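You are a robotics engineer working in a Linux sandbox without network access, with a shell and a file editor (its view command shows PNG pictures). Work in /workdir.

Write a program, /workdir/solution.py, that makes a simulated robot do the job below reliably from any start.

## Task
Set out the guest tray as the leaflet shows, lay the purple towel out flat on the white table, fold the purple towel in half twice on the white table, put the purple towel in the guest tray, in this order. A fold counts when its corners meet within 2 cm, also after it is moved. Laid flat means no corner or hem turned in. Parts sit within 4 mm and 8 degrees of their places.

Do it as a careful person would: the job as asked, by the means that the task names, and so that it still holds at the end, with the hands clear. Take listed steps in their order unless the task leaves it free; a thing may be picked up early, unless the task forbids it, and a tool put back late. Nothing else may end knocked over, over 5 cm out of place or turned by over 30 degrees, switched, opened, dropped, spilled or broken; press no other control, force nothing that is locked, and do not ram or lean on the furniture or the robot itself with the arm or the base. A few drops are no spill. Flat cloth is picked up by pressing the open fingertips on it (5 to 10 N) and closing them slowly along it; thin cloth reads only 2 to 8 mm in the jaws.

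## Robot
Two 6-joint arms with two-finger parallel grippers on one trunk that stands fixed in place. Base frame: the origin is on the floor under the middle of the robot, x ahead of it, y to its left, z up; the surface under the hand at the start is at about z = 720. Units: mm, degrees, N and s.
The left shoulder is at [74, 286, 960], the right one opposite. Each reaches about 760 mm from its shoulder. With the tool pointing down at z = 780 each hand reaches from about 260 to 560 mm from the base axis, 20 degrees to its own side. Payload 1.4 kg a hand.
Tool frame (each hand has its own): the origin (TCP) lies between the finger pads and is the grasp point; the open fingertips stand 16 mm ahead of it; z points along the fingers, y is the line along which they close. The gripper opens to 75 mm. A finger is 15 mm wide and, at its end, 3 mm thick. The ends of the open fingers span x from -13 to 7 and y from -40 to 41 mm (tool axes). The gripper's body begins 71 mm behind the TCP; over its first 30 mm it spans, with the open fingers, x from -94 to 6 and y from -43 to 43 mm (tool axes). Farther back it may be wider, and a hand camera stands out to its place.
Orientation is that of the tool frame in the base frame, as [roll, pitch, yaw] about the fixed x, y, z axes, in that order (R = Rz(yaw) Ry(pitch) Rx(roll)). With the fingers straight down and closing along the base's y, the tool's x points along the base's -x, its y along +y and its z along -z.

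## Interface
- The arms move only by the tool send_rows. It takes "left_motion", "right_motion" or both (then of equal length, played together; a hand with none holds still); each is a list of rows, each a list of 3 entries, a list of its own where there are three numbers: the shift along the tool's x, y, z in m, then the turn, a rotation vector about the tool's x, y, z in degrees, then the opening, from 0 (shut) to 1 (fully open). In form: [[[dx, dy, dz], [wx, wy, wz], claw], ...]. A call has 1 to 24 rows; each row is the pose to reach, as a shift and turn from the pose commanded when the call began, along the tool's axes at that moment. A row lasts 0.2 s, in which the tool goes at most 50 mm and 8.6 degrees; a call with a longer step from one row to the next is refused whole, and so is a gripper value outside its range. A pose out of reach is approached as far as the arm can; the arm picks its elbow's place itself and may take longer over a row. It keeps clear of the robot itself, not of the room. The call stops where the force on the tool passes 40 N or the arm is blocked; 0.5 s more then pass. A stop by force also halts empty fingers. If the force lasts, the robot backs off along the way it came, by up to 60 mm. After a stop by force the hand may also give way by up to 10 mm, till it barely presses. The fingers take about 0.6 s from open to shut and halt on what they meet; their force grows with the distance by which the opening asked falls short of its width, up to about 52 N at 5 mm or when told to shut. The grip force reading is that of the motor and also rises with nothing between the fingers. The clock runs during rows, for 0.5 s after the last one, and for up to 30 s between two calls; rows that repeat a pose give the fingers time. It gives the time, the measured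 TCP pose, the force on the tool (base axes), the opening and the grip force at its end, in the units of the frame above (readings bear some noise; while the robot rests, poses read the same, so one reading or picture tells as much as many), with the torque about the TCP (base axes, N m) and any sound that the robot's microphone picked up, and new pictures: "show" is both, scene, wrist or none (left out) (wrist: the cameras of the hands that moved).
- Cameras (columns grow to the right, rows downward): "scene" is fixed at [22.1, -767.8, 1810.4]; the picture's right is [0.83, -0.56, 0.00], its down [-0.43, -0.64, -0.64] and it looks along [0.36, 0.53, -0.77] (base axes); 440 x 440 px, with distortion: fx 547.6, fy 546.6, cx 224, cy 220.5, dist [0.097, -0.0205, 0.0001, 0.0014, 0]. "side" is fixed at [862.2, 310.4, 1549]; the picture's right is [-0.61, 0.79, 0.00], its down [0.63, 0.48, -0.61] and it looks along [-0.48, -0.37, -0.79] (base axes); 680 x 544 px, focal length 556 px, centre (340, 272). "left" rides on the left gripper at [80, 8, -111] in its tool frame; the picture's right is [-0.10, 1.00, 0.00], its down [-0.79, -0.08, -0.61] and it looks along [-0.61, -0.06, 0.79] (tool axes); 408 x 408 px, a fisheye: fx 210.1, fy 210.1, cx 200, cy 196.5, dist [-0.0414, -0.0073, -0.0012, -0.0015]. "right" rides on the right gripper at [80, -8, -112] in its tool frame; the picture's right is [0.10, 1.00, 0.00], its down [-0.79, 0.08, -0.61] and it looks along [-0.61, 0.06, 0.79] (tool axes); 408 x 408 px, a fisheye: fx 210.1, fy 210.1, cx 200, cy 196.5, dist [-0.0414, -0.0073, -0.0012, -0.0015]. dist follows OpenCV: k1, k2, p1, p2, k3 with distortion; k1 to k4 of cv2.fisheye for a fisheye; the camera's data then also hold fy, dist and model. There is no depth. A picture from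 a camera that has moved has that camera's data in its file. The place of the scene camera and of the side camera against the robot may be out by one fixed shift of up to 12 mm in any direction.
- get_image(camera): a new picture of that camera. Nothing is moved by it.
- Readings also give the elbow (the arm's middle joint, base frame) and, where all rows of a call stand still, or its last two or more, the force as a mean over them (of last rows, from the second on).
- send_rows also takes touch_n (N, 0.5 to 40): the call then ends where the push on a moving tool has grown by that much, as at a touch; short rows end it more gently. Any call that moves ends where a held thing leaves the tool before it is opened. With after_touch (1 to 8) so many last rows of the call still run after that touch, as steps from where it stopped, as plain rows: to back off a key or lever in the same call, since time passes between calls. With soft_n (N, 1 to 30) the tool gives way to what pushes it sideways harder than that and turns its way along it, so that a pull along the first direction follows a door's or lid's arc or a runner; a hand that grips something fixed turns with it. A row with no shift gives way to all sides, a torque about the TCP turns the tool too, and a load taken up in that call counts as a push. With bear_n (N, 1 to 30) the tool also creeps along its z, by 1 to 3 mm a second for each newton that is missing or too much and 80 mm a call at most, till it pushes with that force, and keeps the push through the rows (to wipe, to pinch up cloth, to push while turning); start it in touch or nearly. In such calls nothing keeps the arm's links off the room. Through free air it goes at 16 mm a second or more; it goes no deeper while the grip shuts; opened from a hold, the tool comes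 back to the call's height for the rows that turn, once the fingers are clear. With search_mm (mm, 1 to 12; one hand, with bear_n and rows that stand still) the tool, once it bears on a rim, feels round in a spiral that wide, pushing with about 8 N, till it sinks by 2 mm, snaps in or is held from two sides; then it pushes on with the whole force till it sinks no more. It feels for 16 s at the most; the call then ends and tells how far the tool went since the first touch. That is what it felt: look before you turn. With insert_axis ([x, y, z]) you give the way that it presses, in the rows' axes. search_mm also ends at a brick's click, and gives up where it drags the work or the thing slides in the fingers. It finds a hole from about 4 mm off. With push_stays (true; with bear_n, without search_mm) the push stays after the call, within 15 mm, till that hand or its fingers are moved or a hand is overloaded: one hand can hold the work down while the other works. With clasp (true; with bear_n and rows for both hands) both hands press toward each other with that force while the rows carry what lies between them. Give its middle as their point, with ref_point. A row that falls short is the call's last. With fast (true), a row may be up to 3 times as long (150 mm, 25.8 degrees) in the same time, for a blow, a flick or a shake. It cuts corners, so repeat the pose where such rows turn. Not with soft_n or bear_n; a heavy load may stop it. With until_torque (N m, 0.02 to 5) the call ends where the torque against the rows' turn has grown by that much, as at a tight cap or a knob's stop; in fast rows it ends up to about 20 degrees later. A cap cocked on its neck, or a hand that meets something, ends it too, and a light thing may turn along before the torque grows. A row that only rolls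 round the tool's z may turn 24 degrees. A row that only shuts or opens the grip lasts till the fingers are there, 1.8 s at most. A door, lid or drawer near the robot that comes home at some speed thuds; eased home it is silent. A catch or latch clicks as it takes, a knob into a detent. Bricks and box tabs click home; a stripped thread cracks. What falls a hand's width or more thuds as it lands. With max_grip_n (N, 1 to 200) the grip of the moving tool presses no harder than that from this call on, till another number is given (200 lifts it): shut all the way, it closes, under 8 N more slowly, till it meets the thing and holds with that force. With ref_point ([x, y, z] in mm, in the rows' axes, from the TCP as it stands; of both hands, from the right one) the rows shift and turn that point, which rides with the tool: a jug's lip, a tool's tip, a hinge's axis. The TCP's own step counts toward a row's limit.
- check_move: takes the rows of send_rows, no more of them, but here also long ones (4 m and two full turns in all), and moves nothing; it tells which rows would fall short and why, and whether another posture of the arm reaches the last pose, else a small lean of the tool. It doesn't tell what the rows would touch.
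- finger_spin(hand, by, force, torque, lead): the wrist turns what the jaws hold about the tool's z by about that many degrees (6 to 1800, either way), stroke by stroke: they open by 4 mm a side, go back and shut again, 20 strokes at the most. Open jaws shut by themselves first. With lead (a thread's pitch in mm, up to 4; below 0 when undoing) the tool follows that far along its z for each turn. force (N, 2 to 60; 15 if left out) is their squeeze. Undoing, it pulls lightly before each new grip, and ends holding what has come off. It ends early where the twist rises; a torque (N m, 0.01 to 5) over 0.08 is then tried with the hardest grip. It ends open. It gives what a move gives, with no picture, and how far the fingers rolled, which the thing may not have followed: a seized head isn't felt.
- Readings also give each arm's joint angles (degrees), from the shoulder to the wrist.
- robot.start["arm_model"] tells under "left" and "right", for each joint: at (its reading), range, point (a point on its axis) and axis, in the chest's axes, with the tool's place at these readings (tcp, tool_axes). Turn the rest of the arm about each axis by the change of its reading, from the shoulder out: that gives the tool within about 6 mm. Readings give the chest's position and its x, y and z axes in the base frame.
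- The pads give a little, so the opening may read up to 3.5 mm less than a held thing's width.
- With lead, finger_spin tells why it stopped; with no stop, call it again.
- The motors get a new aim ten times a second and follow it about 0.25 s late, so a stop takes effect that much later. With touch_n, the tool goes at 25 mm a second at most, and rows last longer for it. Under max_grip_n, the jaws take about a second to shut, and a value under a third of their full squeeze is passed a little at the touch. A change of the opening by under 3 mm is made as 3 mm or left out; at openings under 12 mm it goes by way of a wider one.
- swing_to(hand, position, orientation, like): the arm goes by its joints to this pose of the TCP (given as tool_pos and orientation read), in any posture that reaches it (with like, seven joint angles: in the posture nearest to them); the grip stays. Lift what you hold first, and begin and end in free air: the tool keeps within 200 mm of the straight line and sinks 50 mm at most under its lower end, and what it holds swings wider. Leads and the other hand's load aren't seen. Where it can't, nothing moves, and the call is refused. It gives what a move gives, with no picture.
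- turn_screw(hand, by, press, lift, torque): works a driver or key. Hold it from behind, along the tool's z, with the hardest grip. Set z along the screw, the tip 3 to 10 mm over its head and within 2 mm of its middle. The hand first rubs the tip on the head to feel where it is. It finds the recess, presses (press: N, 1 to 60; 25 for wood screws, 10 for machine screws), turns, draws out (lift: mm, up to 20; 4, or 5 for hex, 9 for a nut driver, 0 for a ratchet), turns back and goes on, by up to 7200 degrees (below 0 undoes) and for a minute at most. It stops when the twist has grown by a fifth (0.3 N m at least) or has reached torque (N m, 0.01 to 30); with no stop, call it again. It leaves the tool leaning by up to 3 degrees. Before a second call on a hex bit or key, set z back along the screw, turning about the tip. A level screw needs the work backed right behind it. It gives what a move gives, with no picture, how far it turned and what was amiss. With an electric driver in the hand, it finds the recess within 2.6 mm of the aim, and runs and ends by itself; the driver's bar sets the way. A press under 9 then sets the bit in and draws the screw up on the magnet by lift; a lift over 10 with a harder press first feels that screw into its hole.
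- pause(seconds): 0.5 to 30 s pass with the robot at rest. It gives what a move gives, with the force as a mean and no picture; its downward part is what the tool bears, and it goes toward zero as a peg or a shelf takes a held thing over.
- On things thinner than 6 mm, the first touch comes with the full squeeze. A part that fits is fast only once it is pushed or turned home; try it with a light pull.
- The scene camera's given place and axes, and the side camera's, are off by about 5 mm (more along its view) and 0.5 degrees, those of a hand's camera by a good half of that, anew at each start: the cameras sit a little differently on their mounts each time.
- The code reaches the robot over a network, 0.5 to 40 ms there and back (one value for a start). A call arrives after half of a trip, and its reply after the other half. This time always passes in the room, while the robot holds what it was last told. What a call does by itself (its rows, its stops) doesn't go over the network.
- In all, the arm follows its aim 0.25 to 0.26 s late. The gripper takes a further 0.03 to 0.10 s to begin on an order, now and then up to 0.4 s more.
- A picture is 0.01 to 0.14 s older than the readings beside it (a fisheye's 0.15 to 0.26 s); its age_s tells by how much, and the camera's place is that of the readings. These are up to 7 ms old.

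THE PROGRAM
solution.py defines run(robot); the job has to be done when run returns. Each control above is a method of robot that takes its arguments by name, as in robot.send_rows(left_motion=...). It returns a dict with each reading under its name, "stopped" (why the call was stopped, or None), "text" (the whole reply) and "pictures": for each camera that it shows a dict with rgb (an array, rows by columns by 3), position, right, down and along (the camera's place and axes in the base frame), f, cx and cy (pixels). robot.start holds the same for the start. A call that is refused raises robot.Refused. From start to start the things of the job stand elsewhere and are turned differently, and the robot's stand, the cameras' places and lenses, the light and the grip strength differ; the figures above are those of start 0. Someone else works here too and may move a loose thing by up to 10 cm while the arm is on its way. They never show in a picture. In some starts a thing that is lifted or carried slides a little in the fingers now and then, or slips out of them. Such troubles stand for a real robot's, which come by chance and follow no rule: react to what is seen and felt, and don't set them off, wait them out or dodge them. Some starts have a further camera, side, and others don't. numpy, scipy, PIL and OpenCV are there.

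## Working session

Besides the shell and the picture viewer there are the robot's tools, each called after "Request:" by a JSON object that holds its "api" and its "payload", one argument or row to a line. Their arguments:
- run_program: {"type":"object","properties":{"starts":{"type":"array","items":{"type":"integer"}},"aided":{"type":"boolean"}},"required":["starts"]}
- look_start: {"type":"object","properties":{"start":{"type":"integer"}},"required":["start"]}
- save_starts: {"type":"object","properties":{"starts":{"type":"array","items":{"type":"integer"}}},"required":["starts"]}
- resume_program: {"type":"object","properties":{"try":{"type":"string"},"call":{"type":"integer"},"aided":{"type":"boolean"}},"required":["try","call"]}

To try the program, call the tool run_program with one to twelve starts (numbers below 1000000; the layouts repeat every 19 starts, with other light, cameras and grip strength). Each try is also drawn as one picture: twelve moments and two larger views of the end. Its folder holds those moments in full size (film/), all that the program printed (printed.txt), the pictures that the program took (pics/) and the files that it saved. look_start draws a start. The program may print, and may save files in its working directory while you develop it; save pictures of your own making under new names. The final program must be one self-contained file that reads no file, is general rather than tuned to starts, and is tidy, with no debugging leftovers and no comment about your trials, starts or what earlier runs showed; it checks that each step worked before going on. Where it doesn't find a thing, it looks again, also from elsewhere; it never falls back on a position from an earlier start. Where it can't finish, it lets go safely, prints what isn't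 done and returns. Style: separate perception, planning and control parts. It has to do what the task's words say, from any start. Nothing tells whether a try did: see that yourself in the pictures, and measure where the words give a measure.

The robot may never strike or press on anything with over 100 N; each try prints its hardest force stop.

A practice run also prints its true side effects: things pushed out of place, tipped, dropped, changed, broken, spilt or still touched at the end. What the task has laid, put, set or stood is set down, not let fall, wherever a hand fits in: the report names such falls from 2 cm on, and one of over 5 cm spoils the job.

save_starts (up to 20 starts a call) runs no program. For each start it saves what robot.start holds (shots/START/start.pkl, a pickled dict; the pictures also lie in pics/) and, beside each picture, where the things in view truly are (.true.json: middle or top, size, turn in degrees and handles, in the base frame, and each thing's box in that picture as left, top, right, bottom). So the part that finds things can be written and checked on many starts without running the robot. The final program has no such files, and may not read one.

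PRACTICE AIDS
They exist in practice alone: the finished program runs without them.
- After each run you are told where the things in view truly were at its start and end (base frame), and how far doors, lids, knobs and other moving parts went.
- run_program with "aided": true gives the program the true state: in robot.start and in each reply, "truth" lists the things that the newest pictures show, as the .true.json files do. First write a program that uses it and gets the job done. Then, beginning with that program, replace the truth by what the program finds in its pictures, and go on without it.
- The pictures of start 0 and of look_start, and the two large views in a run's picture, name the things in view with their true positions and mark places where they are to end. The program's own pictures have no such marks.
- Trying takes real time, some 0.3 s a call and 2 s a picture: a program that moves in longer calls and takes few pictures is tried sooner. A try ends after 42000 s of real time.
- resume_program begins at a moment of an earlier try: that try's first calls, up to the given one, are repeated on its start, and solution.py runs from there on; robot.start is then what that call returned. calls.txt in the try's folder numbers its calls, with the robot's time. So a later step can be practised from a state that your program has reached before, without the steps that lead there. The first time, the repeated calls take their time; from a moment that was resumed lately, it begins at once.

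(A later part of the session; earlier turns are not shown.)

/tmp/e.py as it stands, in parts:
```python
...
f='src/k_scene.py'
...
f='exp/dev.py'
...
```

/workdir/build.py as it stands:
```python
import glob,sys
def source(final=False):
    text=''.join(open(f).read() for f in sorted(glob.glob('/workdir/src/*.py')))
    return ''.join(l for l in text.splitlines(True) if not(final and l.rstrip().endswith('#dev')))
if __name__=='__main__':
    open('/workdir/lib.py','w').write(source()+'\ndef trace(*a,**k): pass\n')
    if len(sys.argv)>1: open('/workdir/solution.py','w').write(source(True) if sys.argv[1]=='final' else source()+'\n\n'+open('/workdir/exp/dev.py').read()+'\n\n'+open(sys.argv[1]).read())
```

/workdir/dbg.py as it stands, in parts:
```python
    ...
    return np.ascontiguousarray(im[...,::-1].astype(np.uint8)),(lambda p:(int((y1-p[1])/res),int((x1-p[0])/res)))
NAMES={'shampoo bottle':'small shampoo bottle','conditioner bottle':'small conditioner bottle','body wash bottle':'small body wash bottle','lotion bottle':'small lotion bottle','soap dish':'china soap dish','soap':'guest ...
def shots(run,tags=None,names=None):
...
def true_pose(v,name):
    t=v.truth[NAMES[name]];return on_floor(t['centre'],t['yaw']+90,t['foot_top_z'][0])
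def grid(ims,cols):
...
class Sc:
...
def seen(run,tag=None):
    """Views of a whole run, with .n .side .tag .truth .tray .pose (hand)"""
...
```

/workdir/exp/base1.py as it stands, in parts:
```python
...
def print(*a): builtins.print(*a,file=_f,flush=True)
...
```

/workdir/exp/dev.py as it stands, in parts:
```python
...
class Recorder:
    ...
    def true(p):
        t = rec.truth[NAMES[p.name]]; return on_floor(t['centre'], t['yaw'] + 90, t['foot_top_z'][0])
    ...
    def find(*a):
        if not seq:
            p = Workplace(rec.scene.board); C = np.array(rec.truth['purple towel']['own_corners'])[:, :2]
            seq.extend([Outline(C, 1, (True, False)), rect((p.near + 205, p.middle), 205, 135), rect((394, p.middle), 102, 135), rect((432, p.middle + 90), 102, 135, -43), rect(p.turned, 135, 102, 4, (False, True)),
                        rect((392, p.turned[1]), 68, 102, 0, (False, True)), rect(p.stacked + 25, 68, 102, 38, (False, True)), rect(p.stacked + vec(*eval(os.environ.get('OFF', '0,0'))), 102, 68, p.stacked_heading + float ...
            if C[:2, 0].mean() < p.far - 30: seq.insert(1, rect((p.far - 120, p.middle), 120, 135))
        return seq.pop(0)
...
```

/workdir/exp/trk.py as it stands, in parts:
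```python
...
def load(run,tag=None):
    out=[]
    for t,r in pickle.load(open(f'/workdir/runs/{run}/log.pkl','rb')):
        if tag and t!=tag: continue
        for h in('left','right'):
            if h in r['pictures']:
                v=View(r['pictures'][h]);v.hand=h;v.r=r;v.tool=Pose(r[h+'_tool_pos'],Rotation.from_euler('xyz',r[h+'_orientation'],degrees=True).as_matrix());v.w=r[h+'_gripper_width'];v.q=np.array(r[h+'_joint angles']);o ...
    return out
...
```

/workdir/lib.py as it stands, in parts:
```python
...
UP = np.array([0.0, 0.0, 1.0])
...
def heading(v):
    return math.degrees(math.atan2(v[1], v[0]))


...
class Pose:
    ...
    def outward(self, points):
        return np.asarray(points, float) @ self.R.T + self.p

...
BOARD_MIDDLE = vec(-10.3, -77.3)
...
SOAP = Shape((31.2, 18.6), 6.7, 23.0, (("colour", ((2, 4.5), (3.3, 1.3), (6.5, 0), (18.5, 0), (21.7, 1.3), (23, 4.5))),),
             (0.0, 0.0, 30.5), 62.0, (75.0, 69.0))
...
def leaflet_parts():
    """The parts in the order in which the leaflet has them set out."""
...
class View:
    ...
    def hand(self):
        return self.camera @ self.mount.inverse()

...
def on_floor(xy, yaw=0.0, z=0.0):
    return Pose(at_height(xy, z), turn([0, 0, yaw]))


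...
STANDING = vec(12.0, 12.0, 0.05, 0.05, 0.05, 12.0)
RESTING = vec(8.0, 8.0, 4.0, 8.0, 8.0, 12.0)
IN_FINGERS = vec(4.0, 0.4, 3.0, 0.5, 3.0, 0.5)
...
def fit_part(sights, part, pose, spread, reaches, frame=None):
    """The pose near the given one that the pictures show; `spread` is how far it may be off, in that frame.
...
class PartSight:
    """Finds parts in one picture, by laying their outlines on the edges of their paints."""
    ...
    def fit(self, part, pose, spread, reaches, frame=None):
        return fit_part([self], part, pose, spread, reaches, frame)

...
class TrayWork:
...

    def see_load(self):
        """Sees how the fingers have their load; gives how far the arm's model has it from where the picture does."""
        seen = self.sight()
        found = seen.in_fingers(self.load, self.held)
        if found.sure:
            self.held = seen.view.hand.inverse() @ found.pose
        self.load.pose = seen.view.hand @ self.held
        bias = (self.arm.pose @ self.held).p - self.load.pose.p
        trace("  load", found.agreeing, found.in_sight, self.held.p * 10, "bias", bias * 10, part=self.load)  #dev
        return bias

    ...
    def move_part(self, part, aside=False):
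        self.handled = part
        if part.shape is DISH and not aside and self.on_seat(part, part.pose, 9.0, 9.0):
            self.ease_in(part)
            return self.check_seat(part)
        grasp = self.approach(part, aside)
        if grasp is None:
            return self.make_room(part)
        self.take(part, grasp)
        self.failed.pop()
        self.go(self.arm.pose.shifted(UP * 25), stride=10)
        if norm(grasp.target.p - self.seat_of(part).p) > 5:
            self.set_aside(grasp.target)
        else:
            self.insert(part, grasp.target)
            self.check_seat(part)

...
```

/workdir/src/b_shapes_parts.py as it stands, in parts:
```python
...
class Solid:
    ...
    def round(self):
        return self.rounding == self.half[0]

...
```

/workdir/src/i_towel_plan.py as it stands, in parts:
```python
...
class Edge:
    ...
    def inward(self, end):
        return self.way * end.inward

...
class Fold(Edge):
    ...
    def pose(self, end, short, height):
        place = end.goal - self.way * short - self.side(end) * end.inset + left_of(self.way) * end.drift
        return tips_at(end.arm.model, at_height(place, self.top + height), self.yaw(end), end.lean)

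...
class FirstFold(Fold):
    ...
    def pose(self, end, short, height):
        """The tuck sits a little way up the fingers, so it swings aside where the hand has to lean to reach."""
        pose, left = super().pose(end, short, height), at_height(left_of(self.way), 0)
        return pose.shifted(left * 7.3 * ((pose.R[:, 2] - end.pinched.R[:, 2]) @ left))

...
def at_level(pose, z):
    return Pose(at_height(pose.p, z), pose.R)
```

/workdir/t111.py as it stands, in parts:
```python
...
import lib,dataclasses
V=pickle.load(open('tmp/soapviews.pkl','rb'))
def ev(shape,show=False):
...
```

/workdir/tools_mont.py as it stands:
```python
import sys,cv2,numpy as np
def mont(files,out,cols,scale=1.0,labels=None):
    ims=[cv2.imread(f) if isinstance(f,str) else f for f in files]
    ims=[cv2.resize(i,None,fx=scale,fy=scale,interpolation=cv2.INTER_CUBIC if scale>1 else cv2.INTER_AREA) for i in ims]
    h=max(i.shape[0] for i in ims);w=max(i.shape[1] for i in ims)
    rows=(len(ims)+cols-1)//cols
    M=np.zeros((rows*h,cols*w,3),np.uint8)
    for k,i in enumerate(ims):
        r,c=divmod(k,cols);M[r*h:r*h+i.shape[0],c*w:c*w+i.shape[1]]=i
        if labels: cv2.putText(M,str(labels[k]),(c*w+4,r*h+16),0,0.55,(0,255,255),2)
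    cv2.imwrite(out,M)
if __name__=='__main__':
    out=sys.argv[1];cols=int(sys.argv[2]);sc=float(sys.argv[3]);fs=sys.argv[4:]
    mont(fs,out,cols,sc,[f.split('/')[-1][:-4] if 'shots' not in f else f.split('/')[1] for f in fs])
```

View /workdir/tmp/a.png

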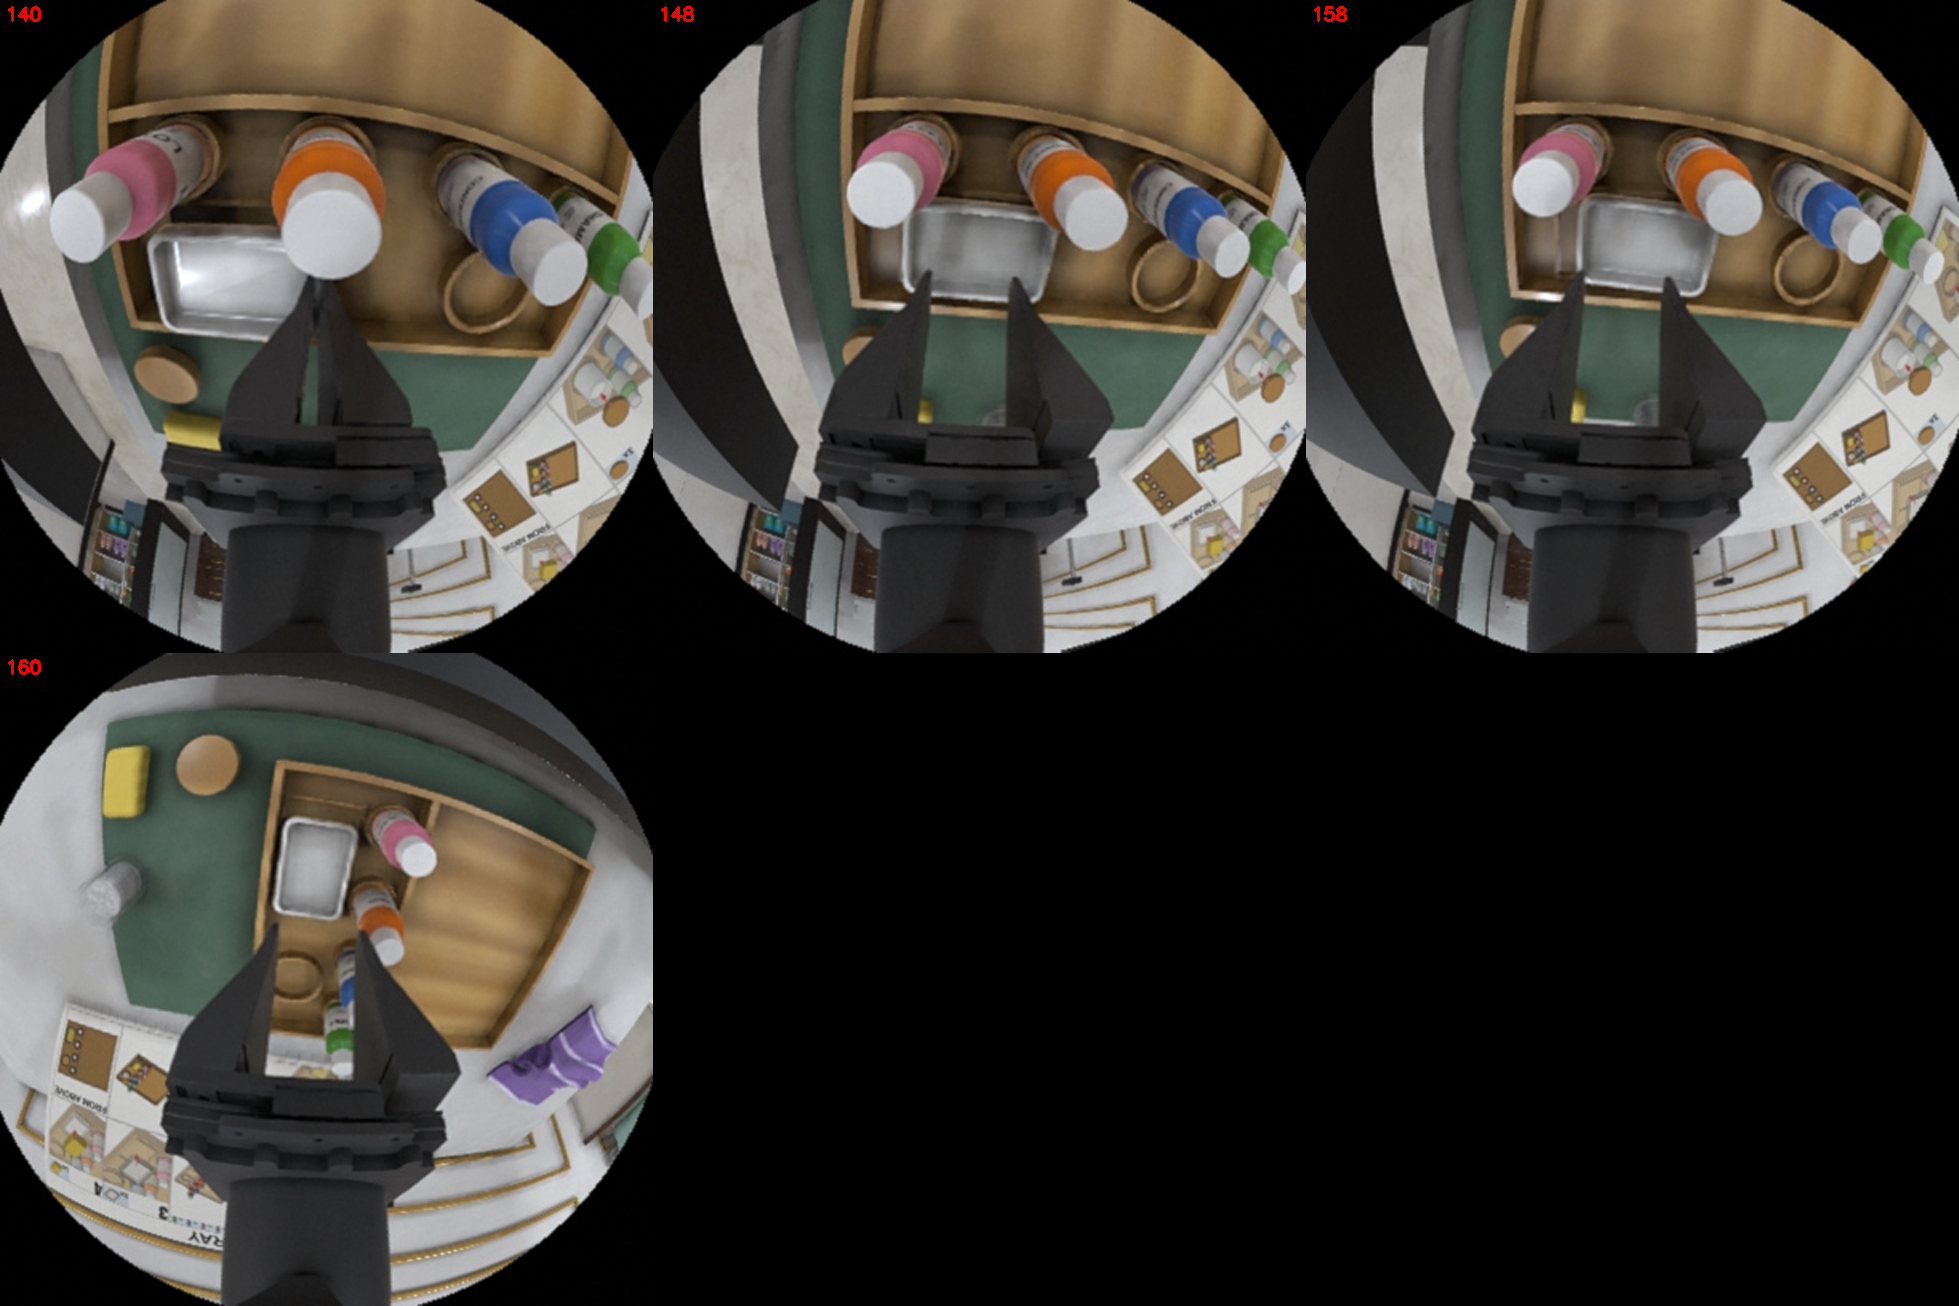

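```bash
cd /workdir; cat > t151.py <<'E'
import re,glob,sys,collections
S=collections.defaultdict(list)
for run in sys.argv[1:]:
  for fn in sorted(glob.glob(f'runs/{run}_start*/out.txt')):
    name=None
    for l in open(fn):
        m=re.search(r' plan (.*?) hand',l)
        if m: name=m[1]
        m=re.search(r' check (\d+) (\d+) \| err (\S+) seat (\S+) tilt (\d+)',l)
        if m: S[name if 'bottle' not in name else 'bottle'].append((int(m[1])/max(int(m[2]),1),int(m[1]),fn[5:8]+fn[-12:-8],m[4]))
for k,v in S.items():
    v.sort();print(k,len(v),'median',round(v[len(v)//2][0],2),[(round(a,2),b,c,d) for a,b,c,d in v[:7]])
E
python t151.py 045 051 052 053; cat src/b_shapes_parts.py; sed -n 1,118p src/i0_part_plan.py
```

```text
bottle 197 median 0.7 [(0.21, 57, '045t178', '[0,10,0]'), (0.5, 90, '045t180', '[-1,0,0]'), (0.53, 84, '052t215', '[0,0,0]'), (0.54, 83, '052t211', '[0,0,0]'), (0.55, 84, '052t217', '[0,0,0]'), (0.57, 88, '053t245', '[0,0,0]'), (0.57, 90, '052t214', '[0,0,0]')]
soap dish 53 median 0.77 [(0.08, 19, '053t239', '[15,-8,0]'), (0.43, 93, '053t239', '[12,1,0]'), (0.64, 141, '052t220', '[1,1,0]'), (0.68, 155, '052t220', '[0,-1,0]'), (0.68, 153, '053t236', '[0,-1,0]'), (0.69, 156, '051t193', '[0,-1,0]'), (0.7, 161, '052t215', '[0,0,0]')]
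soap 50 median 1.0 [(0.01, 1, '052t217', '[20,0,107]'), (0.83, 151, '053t239', '[0,3,4]'), (0.91, 31, '051t205', '[4,1,0]'), (0.95, 63, '051t199', '[-1,0,0]'), (0.95, 63, '052t211', '[-1,0,0]'), (0.96, 66, '045t181', '[-1,-1,0]'), (0.96, 69, '053t236', '[-2,1,0]')]
jar 48 median 0.65 [(0.58, 111, '052t218', '[-1,0,0]'), (0.59, 103, '052t220', '[-1,0,0]'), (0.59, 108, '045t179', '[-1,0,0]'), (0.6, 111, '051t192', '[0,-1,0]'), (0.6, 107, '053t245', '[-1,0,0]'), (0.6, 101, '052t214', '[-1,1,0]'), (0.61, 106, '045t178', '[-1,0,0]')]
lid 47 median 0.71 [(0.54, 89, '053t228', '[-2,1,0]'), (0.56, 92, '053t243', '[0,0,0]'), (0.59, 97, '051t206', '[0,1,0]'), (0.6, 99, '051t191', '[-2,0,0]'), (0.6, 99, '052t211', '[-1,1,0]'), (0.61, 101, '045t181', '[-1,1,0]'), (0.63, 102, '052t220', '[0,0,0]')]
@dataclass(frozen=True)
class Solid:
    """A box with rounded upright edges, or a cylinder, in a frame in the middle of its foot."""

    half: tuple
    rounding: float
    height: float

    @property
    def round(self):
        return self.rounding == self.half[0]

    def contour(self, z, inset=0.0, step=10.0):
        """Points all round at this height, so far inside the outer face."""
        angles = np.radians(np.arange(step / 2, 360.0, step))
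        ways = np.c_[np.cos(angles), np.sin(angles)]
        flat = ways * max(self.rounding - inset, 0) + np.sign(ways) * (np.array(self.half) - max(self.rounding, inset))
        return np.c_[flat, np.full(len(flat), z)]

    def distance(self, points):
        """How far these points are outside of it."""
        flat = np.abs(points[..., :2]) - (np.array(self.half) - self.rounding)
        aside = np.linalg.norm(np.maximum(flat, 0), axis=-1) + np.minimum(flat.max(axis=-1), 0) - self.rounding
        beyond = np.abs(points[..., 2] - self.height / 2) - self.height / 2
        return np.hypot(np.maximum(aside, 0), np.maximum(beyond, 0)) + np.minimum(np.maximum(aside, beyond), 0)


@dataclass(frozen=True)
class Shape(Solid):
    """A kind of part: its convex pieces as (paint, (height, inset) of their contours), and how it is held."""

    pieces: tuple
    grip: tuple
    grip_width: float
    openings: tuple


BOTTLE = Shape((15.5, 15.5), 15.5, 85.0,
               (("colour", ((0, 0.5), (2, 0), (18.5, 0))), ("white", ((18.5, 0), (49, 0))),
                ("colour", ((49, 0), (59, 0), (66, 1.3), (70, 5))), ("white", ((70, 5), (85, 5)))),
               (0.0, 0.0, 46.0), 31.0, (60.0, 46.0, 38.0))
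DISH = Shape((39.7, 27.5), 9.0, 16.0, (("white", ((15.9, 0.5), (16, 0.5))), ("white", ((0, 2.7), (2, 1.7), (15.9, 0.5)))),
             (37.5, 0.0, 22.0), 4.0, (26.0, 16.0))
SOAP = Shape((31.2, 18.6), 6.7, 23.0, (("colour", ((2, 4.5), (3.3, 1.3), (6.5, 0), (18.5, 0), (21.7, 1.3), (23, 4.5))),),
             (0.0, 0.0, 30.5), 62.0, (75.0, 69.0))
JAR = Shape((24.2, 24.2), 24.2, 56.5, (("pads", ((3, 5.2), (43, 5.2))), ("glass", ((0, 0), (56.5, 0)))),
            (0.0, 0.0, 43.0), 48.0, (72.0, 62.0))
LID = Shape((24.5, 24.5), 24.5, 18.0, (("colour", ((6, 0), (17, 0), (18, 1))),), (0.0, 0.0, 21.0), 49.0, (72.0, 62.0))


@dataclass(eq=False)
class Part:
    """A part with its seat in the tray's frame, and its pose where it was last seen.

    `depth` is how far it sinks below the rim of its seat, `hue_range` how far its colour may be from `hue`,
    and its least saturation. `base` is the part that it is set on, if any.
    """

    name: str
    shape: Shape
    seat: np.ndarray
    depth: float
    hue: float = None
    hue_range: tuple = None
    base: "Part" = None
    pose: Pose = None


def part_points(shape):
    return np.vstack([shape.contour(z, step=30.0) for z in np.linspace(0, shape.height, 4)])


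def others_of(part, parts):
    """All but this part, the one that it is set on, and the one that is set on it."""
    return [other for other in parts if part not in (other, other.base) and other is not part.base]


def leaflet_parts():
    """The parts in the order in which the leaflet has them set out."""
    rings = [at_height(ring, TRAY_FLOOR) for ring in BOTTLE_RINGS]
    dish = Part("soap dish", DISH, at_height(DISH_FRAME, TRAY_FLOOR), 5.0)
    jar = Part("jar", JAR, at_height(JAR_RING, TRAY_FLOOR), 12.0)
    return [Part("shampoo bottle", BOTTLE, rings[0], 14.0, 106, (20, 0.28)),
            Part("conditioner bottle", BOTTLE, rings[1], 14.0, 218, (24, 0.28)),
            Part("body wash bottle", BOTTLE, rings[2], 14.0, 20, (8, 0.42)),
            Part("lotion bottle", BOTTLE, rings[3], 14.0, 343, (22, 0.2)),
            dish, Part("soap", SOAP, dish.seat + UP * 5, 11.0, 52, (8, 0.35), dish),
            jar, Part("lid", LID, jar.seat + UP * 49.5, 6.5, 35, (8, 0.22), jar)]




# =============================================================================
# Planning: the parts
# =============================================================================

MOST_LEAN = 62.0
EASING_OPENING = 36.0


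def hand_points(opening):
    """Points over the fingers, the gripper's body and its camera, in the tool frame."""
    points = []
    for z in np.arange(FINGERTIP, -66.0, -6.0):
        back = min(np.interp(-z, -FINGER_Z, FINGER_BACK_X), -12.0)
        thick = max(np.interp(-z, -FINGER_Z, FINGER_OUTER_Y), 3.0)
        points += [(x, side * (opening / 2 + y), z) for x in np.linspace(back, FINGER_FRONT_X - 2, 3 + int(-back / 14))
                   for y in (0, thick) for side in (1, -1)]
    points += [(x, y, -71) for x in np.linspace(-94, 10, 8) for y in np.linspace(-50, 50, 7)]
    points += [(x, y, -94) for x in np.linspace(30, 105, 6) for y in np.linspace(-30, 30, 5)]
    points += [(-94, y, z) for y in np.linspace(-45, 45, 5) for z in np.arange(-91, -200, -20)]
    points += [(x, y, -160) for x in (-40, 20, 105) for y in (-50, 0, 50)]
    return np.array(points, float)


def clear_of_trunk(hand):
    """How far the gripper keeps in front of the robot's trunk, with room to turn."""
    points = hand.outward([(x, y, z) for x in (-94, 105) for y in (-42, 42) for z in (-90, -200)])
    return np.maximum(points[:, 0] - 178, np.abs(points[:, 1]) - 470).min()


def clear_of_pedestal(hand):
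    """How far the gripper keeps off the block that the trunk stands on."""
    x, y, z = hand.outward([(x, y, z) for x in (-76, 8) for y in (-59, 59) for z in (-71, -110)]
                           + [(x, 0, z) for x in (50, 85) for z in (-105, -140)] + [(0, -40, 10), (0, 40, 10)]).T
    return np.max([x - 170, np.abs(y) - 470, z - 875], axis=0).min()


def swing_of(model, hand):
    """The hand's yaw, counted through the middle of the range of its wrist."""
    outward = heading(hand.p - model.base)
    return outward + wrap(heading(hand.R[:, 1]) - 90 - outward)


def way_between(model, start, goal):
    """Poses from start to goal that turn the hand the way that its wrist can, and keep it clear of the trunk."""
    swing = swing_of(model, goal) - swing_of(model, start)
    unswung = Pose(goal.p, turn(UP * -swing) @ goal.R)
    count = 1 + int(max(abs(swing) / 20, norm(start.step_to(unswung)[3:]) / 20, norm(goal.p - start.p) / 60))
    poses = [start.blend(unswung, k / count).nudged(np.r_[0, 0, 0, UP * swing * k / count]) for k in range(1, count)]
    return [pose.shifted(vec(max(-clear_of_trunk(pose), 0), 0, 0)) for pose in poses] + [goal]


class Surroundings:
    """What the right hand and its load have to keep clear of. The leaflet leans behind the board and these points."""

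    def __init__(self, scene, parts, before_leaflet=()):
        self.board, self.tray, self.bay_taken = scene.board, scene.tray, scene.bay_taken
        self.leaflet_x = max([BOARD_HALF[0] + 15] + [self.board.inward(point)[0] for point in before_leaflet])
        self.things = standing_solids(scene.tray, parts)
        self.solids = self.things + [
            (scene.board.shifted(UP * (TABLE - 100)), Solid(BOARD_HALF + 500, 0.0, 100.0)),
            (scene.board.shifted(UP * TABLE), Solid(BOARD_HALF, 0.0, BOARD - TABLE)),
            (scene.tray.shifted(UP * BOARD), Solid(TRAY_HALF, 0.0, TRAY_FLOOR - BOARD))]
        self.solids += [(scene.tray @ on_floor(ring, z=TRAY_FLOOR), Solid((radius, radius), radius, 14.0))
                        for ring, radius in [(ring, 19.4) for ring in BOTTLE_RINGS] + [(JAR_RING, 28.2)]]
        self.solids.append((scene.tray @ on_floor(DISH_FRAME, z=TRAY_FLOOR), Solid(DISH_FRAME_HALF, 0.0, 4.0)))

    def distance(self, points):
        return min(solid.distance(pose.inward(points)).min() for pose, solid in self.solids)

    def gap(self, points):
        """The least distance of these points from the things and from the leaflet."""
        x, _, z = self.board.inward(points).T
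        return min((self.leaflet_x + 0.5 * np.maximum(z - TABLE, 70) - x).min(), self.distance(points))

    def way_over(self, model, points, start, goal, margin):
        """Poses that take these points on the hand up, across at the least height that clears all, and down."""
        way = [at_level(pose, 0.0) for pose in [start] + way_between(model, start, goal)]
        swept = np.vstack([a.blend(b, share).outward(points) for a, b in zip(way, way[1:]) for share in np.linspace(0, 1, 6)])
        z = min(start.p[2], goal.p[2])
        while z < 930 and self.distance(swept + UP * z) < margin:
            z += 5
        across = [at_level(pose, z) for pose in way]
        return [at_level(start, max(z, start.p[2]))] + across[1:-1] + [at_level(goal, max(z, goal.p[2])), goal]

    def free_spots(self, part):
        """Places away from where it is now where a part can be set aside, the roomiest first."""
        def crowding(spot):
            room = min(solid.distance(pose.inward(spot.p + UP * 12)) for pose, solid in self.things)
            return abs(spot.p[0] - 380) / 20 - min(room, 100.0) + max(100 - norm(spot.p - part.pose.p), 0) * upright

        upright = tilt_of(part.pose) < 40
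        spots = [self.board @ on_floor((x, y), z=BOARD) for x in range(-90, 130, 20) for y in range(-200, -110, 20)]
        if not self.bay_taken:
            spots += [self.tray @ on_floor((x, y), z=TRAY_FLOOR) for x in range(-70, 90, 35) for y in (35, 70)]
        if part.hue is not None:
            spots += [self.board @ on_floor((x, -305), z=TABLE) for x in range(-70, 90, 35)]
        return sorted(spots, key=crowding)[:9:3]

    def lying_spots(self, part, shoulder):
        """Poses to lay a toppled part down in, its top toward the shoulder: from there the hand can stand it up."""
        lying = Pose(vec(-part.shape.height / 2, 0, part.shape.half[0]), turn([0, 90, 0]))
        spots = [Pose(spot.p) @ on_floor((0, 0), heading(shoulder - spot.p) + askew) @ lying
                 for spot in self.free_spots(part)[:2] for askew in (0, 35, -35, 70, -70)]
        return [spot for spot in spots if tilt_of(part.pose) > 40 and norm(spot.R[:, 2] - part.pose.R[:, 2]) + norm(spot.p - part.pose.p) / 100 > 0.5]


@dataclass
class Grasp:
    """How the hand takes a part, in the part's frame, how wide it is there, with which opening, and where the part is to be set."""

    grip: Pose
    width: float
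    opening: float
    target: Pose
```

```bash
cd /workdir; cat > t152.py <<'E'
import re,glob,sys
for run in sys.argv[1:]:
  for fn in sorted(glob.glob(f'runs/{run}_start*/out.txt')):
    o=open(fn).read();i=o.find('plan soap hand');j=o.find('seat soap [',i)
    if i<0: continue
    L=o[i:j+200].split('\n');out=[]
    for l in L:
        m=re.search(r' (shut|load|open|check) (\S+) (\S+).*?err (\S+) seat (\S+)',l)
        if m: out.append(f'{m[1][0]}'+(f'{m[2]}/{m[3]}' if m[1] in('load',) else '')+m[4]+(m[5] if m[1]=='open' else ''))
    print(run,fn[-11:-8],L[0][15:22],*out,o[j+10:j+22])
E
python t152.py 051 052 053
```

```text
051 190 -92 0 7 s[0,1,0] l89/92[0,-1,-1] l52/92[0,0,0] o[0,0,0][-1,0,0] c[0,0,0] [-10,-14,-23
051 191 -91 0 7 s[1,-2,-1] l86/91[1,-1,0] l69/85[1,1,1] o[0,0,1][-1,0,0] c[0,0,1] [-12,-12,-19
051 192 -91 0 7 s[0,-2,0] l91/96[0,-1,-1] l56/89[0,-1,-1] o[2,1,0][2,0,0] c[2,1,0] [30,-13,-22]
051 193 -92 24  s[-1,-2,0] l71/76[0,0,-1] l69/76[-1,-1,-1] o[-1,-1,0][1,0,0] c[-1,-1,0] [10,-23,-20]
051 194 -92 0 7 s[1,-2,-1] l93/94[0,-1,-2] l84/94[0,-1,-2] o[1,-1,-1][0,0,0] c[1,-1,-1] [8,-13,-25] 
051 195 -91 0 7 s[0,-2,-1] l87/90[1,0,-1] l56/85[1,1,1] o[1,0,1][-1,0,0] c[1,0,1] [-7,-14,-24]
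051 197 88 0 75 s[0,-1,0] l94/96[0,0,0] l77/97[1,1,0] o[0,0,0][0,0,0] c[0,0,0] [-3,-20,-27]
051 199 -78 24  s[1,3,0] l84/97[0,0,-1] l94/95[0,1,-2] o[1,1,-1][-1,0,0] c[1,1,-1] [-18,7,-17] 
051 200 -92 0 7 s[0,-3,-1] l76/76[1,0,0] o[1,-2,1][162,-142,-11] s[0,-2,1] l93/94[1,0,-1] l73/89[0,0,0] o[0,-1,0][-1,1,0] c[0,-1,0] [-10,-8,-22]
051 205 -91 0 7 s[-1,-1,-1] l65/69[0,0,0] l54/66[0,0,0] o[-1,-2,0][4,1,0] c[-1,-2,0] [19,-4,-6] 0
051 206 88 0 75 s[-1,-1,0] l94/95[1,-1,-1] l62/85[1,-1,-1] o[0,0,-1][3,1,0] c[0,0,-1] [37,-6,-26] 
051 208 -6 0 75 s[0,0,-1] l93/94[0,-1,-2] l65/88[0,1,1] o[0,2,1][-1,-2,0] c[0,2,1] [-9,-23,-18]
052 210 -92 0 7 s[2,0,-1] l91/93[1,0,0] l68/90[1,0,0] o[0,0,1][2,0,0] c[0,0,1] [21,-16,-20]
052 211 -91 0 7 s[0,-2,-1] l86/89[0,-2,-3] l59/81[0,0,1] o[0,1,1][-1,0,0] c[0,1,1] [-12,-11,-25
052 212 -91 24  s[-2,-1,1] l69/72[0,1,-1] l61/69[0,0,-1] o[-1,0,0][2,-1,0] c[-2,-1,0] [23,-6,-6] 0
052 214 -91 0 7 s[0,-1,-1] l92/95[0,-1,-1] l52/88[0,0,0] o[0,0,1][1,-1,0] c[0,0,1] [6,-17,-21] 
052 215 -92 0 7 s[0,-1,-1] l90/100[0,-2,-2] l79/88[1,-1,-2] o[0,-2,-1][0,2,0] c[0,-2,-1] [0,1,-23] 1.
052 217 -95 24  s[-1,-2,0] l79/87[0,0,-2] l80/88[0,0,-1] o[1,-1,2][1,2,0] c[-18,1,-112] s[-1,-1,0] l85/166[1,0,-1] l81/134[0,-1,0] o[1,0,0][-1,1,0] c[1,0,0] s[0,-1,0] l58/67[0,0,0] l63/67[1,-1,-1] o[0,-1,-1][-2,0,0] c[0,-1,-1] [1401,-1499,
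052 218 -79 24  s[0,4,-1] l89/98[-1,0,-2] l96/96[-1,1,0] o[-1,0,-1][4,1,0] c[-1,0,-1] [23,24,-16] 
052 220 -91 0 7 s[0,-2,-1] l88/93[0,-2,-3] l62/93[1,-1,-1] o[1,0,-1][1,-1,0] c[1,0,-1] [12,-26,-29]
052 221 -91 0 7 s[-1,-2,-1] l91/94[0,0,-2] l76/96[0,-1,-1] o[0,-1,0][0,1,0] c[0,-1,0] [3,-5,-27] 1
052 222 -91 0 7 s[0,1,0] l95/95[0,-1,-1] l75/95[1,-1,0] o[0,-1,-1][1,0,0] c[0,-1,-1] [8,-15,-32] 
052 223 -99 0 7 s[2,0,1] l90/93[0,0,-1] l55/84[0,0,-1] o[0,0,-1][1,0,0] c[0,0,-1] [14,-13,-22]
052 226 -10 0 7 s[0,-2,-1] l83/92[0,-1,-1] l46/81[0,0,1] o[0,0,4][0,-1,0] c[0,0,4] [4,-11,-14] 
053 228 -91 0 7 s[0,0,0] l62/91[1,-1,-2] l78/89[0,-1,-1] o[0,-1,2][0,1,0] c[0,-1,2] [3,-6,-24] 2
053 230 -92 0 7 s[-1,-2,1] l93/96[0,0,-1] l67/96[1,0,1] o[-1,1,3][2,0,0] c[-1,1,3] [12,-6,-18] 
053 231 -91 24  s[0,-2,0] l73/76[1,-2,-2] l68/74[0,-2,-3] o[0,-3,2][-1,3,0] c[0,-3,2] [-11,23,-4] 
053 232 -91 0 7 s[1,0,0] l93/97[0,0,-2] l93/96[0,2,-1] o[0,0,3][-2,-2,0] c[0,0,3] [-28,-5,-17]
053 233 -92 0 7 s[-1,-1,-1] l97/102[0,-2,-2] l82/89[0,-2,-2] o[0,-4,2][0,4,0] c[0,-4,2] [3,14,-27] 2
053 234 -92 0 7 s[2,-1,-1] l92/92[1,-1,-1] l70/84[1,0,1] o[0,1,2][0,-1,0] c[0,1,2] [-1,-17,-23]
053 236 -94 24  s[-1,-2,0] l83/90[1,0,-2] l82/90[0,0,-2] o[1,-1,7][-2,1,0] c[1,-1,7] [-21,12,5] 6
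053 237 -78 24  s[1,1,0] l98/98[1,0,-1] l91/98[1,0,-2] o[0,-1,1][1,0,0] c[0,-1,1] [10,-8,-27] 
053 238 -92 0 7 s[1,-1,-1] l94/96[0,0,-1] l58/97[0,0,-1] o[0,1,2][1,0,0] c[0,1,2] [11,-14,-27]
053 239 -91 0 7 s[2,0,0] l92/92[1,1,-1] l62/81[1,3,1] o[2,-2,-5][0,3,4] c[2,-2,-5] [-5,23,63] 7
053 243 -92 0 7 s[0,-3,1] l90/93[0,0,-1] l66/93[0,0,-1] o[0,0,3][-1,1,0] c[0,0,3] [-6,-9,-20] 
053 245 -11 0 7 s[0,-2,-1] l88/89[1,0,-1] l61/81[0,1,2] o[-1,0,5][1,0,0] c[-1,0,5] [6,-3,-11] 1
```

```bash
cd /workdir; python build.py exp/whole.py >/dev/null; cat > t153.py <<'E'
from dbg import *
import sys,re,glob,dataclasses
D=[]
for run in sys.argv[1:]:
  for fn in sorted(glob.glob(f'runs/{run}_start*/out.txt')):
    o=open(fn).read();i=o.find('plan soap hand');j=o.find(' check ',i)
    if i<0 or '239' in fn or '217' in fn or '200' in fn: continue
    a=int(re.findall(r'#(\d+)',o[:i])[-1]);b=int(re.findall(r'#(\d+)',o[:j])[-1])
    V=[v for v in seen(fn.split('/')[1]) if a<v.n<=b and v.side=='right']
    for v in V:
        v.kind='load' if 'see_load' in v.tag else 'check' if 'check_seat' in v.tag else 'watch'
    D.append(V)
pickle.dump(D,open('tmp/soapviews.pkl','wb'))
print(len(D),[len(V) for V in D])
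E
python t153.py 051 052 053
```

```text
33 [5, 5, 5, 5, 5, 5, 5, 5, 7, 5, 5, 5, 5, 5, 5, 7, 5, 5, 5, 5, 5, 5, 5, 5, 5, 7, 7, 5, 5, 9, 5, 5, 5]
```

```bash
cd /workdir; cat > t154.py <<'E'
from dbg import *
import dataclasses
D=pickle.load(open('tmp/soapviews.pkl','rb'))
def tp(v):
    t=v.truth['guest soap'];return on_floor(t['centre'],t['yaw']+90,t['centre'][2]-11.5)
def sc(v):
    s=Sc.__new__(Sc);s.tray=v.tray;s.board=v.tray@on_floor(BOARD_MIDDLE);s.bay_taken=False;return s
def parts_of(v):
    P=leaflet_parts()
    for p in P:
        t=v.truth[NAMES[p.name]];p.pose=on_floor(t['centre'],t['yaw']+90,t['foot_top_z'][0])
    return P
for shrink,top in ((0,0),(0.3,0),(0.5,0),(0.7,0)):
    shape=dataclasses.replace(SOAP,pieces=(("colour",tuple((z,i+shrink) for z,i in SOAP.pieces[0][1])),))
    R={'load1':[],'load2':[],'check':[],'checkz':[]}
    for V in D:
        loads=[v for v in V if v.kind=='load'][-2:];chk=[v for v in V if v.kind=='check'][:1]
        for kind,v in zip(('load1','load2','check','checkz'),loads+chk+chk):
            P=parts_of(v);p=P[5];p.shape=shape;s=PartSight(v,sc(v),P);true=tp(v)
            if 'load' in kind: f=s.fit(p,true,IN_FINGERS,(7,5,3,2,2),v.hand)
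            elif kind=='check': f=fit_part([s],p,true,RESTING,(8,5,3,2,2))
            else: f=fit_part([s],p,at_level(true,738.5),STANDING,(8,5,3,2,2))
            e=f.pose.outward(UP*11.5)-true.outward(UP*11.5);h=on_floor((0,0),heading(v.hand.R[:,1])-90)
            R[kind].append(np.r_[h.inward(e),f.agreeing/f.in_sight*10])
    for k,r in R.items(): r=np.array(r);print(shrink,k,'mean',r.mean(0),'sd',r.std(0),'max',abs(r-r.mean(0)).max(0))
E
python t154.py
```

```text
0 load1 mean [ 0.3  0.  -0.8  8.9] sd [0.7 0.1 0.7 0.5] max [2.  0.2 1.7 2. ]
0 load2 mean [-0.1  0.   0.2  7.6] sd [0.7 0.2 1.2 1.1] max [2.  0.6 2.3 2.8]
0 check mean [ 1.5  0.3 -1.8  9.7] sd [0.7 0.5 0.8 0.3] max [1.6 1.2 1.9 1.1]
0 checkz mean [ 0.4  0.3 -0.   8.9] sd [0.5 0.5 0.  0.8] max [1.4 1.1 0.  2.2]
0.3 load1 mean [-0.5  0.   0.4  8.8] sd [0.7 0.1 0.8 0.6] max [1.9 0.3 2.  2.5]
0.3 load2 mean [-0.8 -0.   1.3  7.4] sd [0.8 0.2 1.4 1.3] max [1.9 0.6 2.6 2.4]
0.3 check mean [ 1.   0.2 -0.5  9.7] sd [0.6 0.6 0.6 0.3] max [1.6 1.7 1.6 0.9]
0.3 checkz mean [ 0.7  0.2 -0.   9.5] sd [0.5 0.5 0.  0.5] max [1.3 1.2 0.  1.3]
0.5 load1 mean [-1.1  0.   1.2  8.8] sd [0.7 0.1 1.  0.6] max [2.  0.3 2.2 2.3]
0.5 load2 mean [-1.3 -0.   1.9  7.2] sd [0.7 0.1 1.5 1.4] max [1.8 0.5 2.7 3.1]
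0.5 check mean [0.7 0.2 0.3 9.6] sd [0.8 0.5 0.6 0.3] max [2.7 1.3 1.8 0.8]
0.5 checkz mean [0.9 0.2 0.  9.6] sd [0.5 0.5 0.  0.4] max [1.5 1.4 0.  1.3]
0.7 load1 mean [-1.6 -0.   2.   8.8] sd [0.7 0.1 1.2 0.5] max [2.4 0.3 2.5 1.6]
0.7 load2 mean [-1.8 -0.   2.6  7.1] sd [0.7 0.1 1.6 1.4] max [1.8 0.6 3.  2.6]
0.7 check mean [0.3 0.1 1.2 9.6] sd [0.8 0.5 0.7 0.3] max [2.3 1.2 1.6 1. ]
0.7 checkz mean [1.1 0.2 0.  9.3] sd [0.5 0.5 0.  0.4] max [1.4 1.3 0.  1. ]
```

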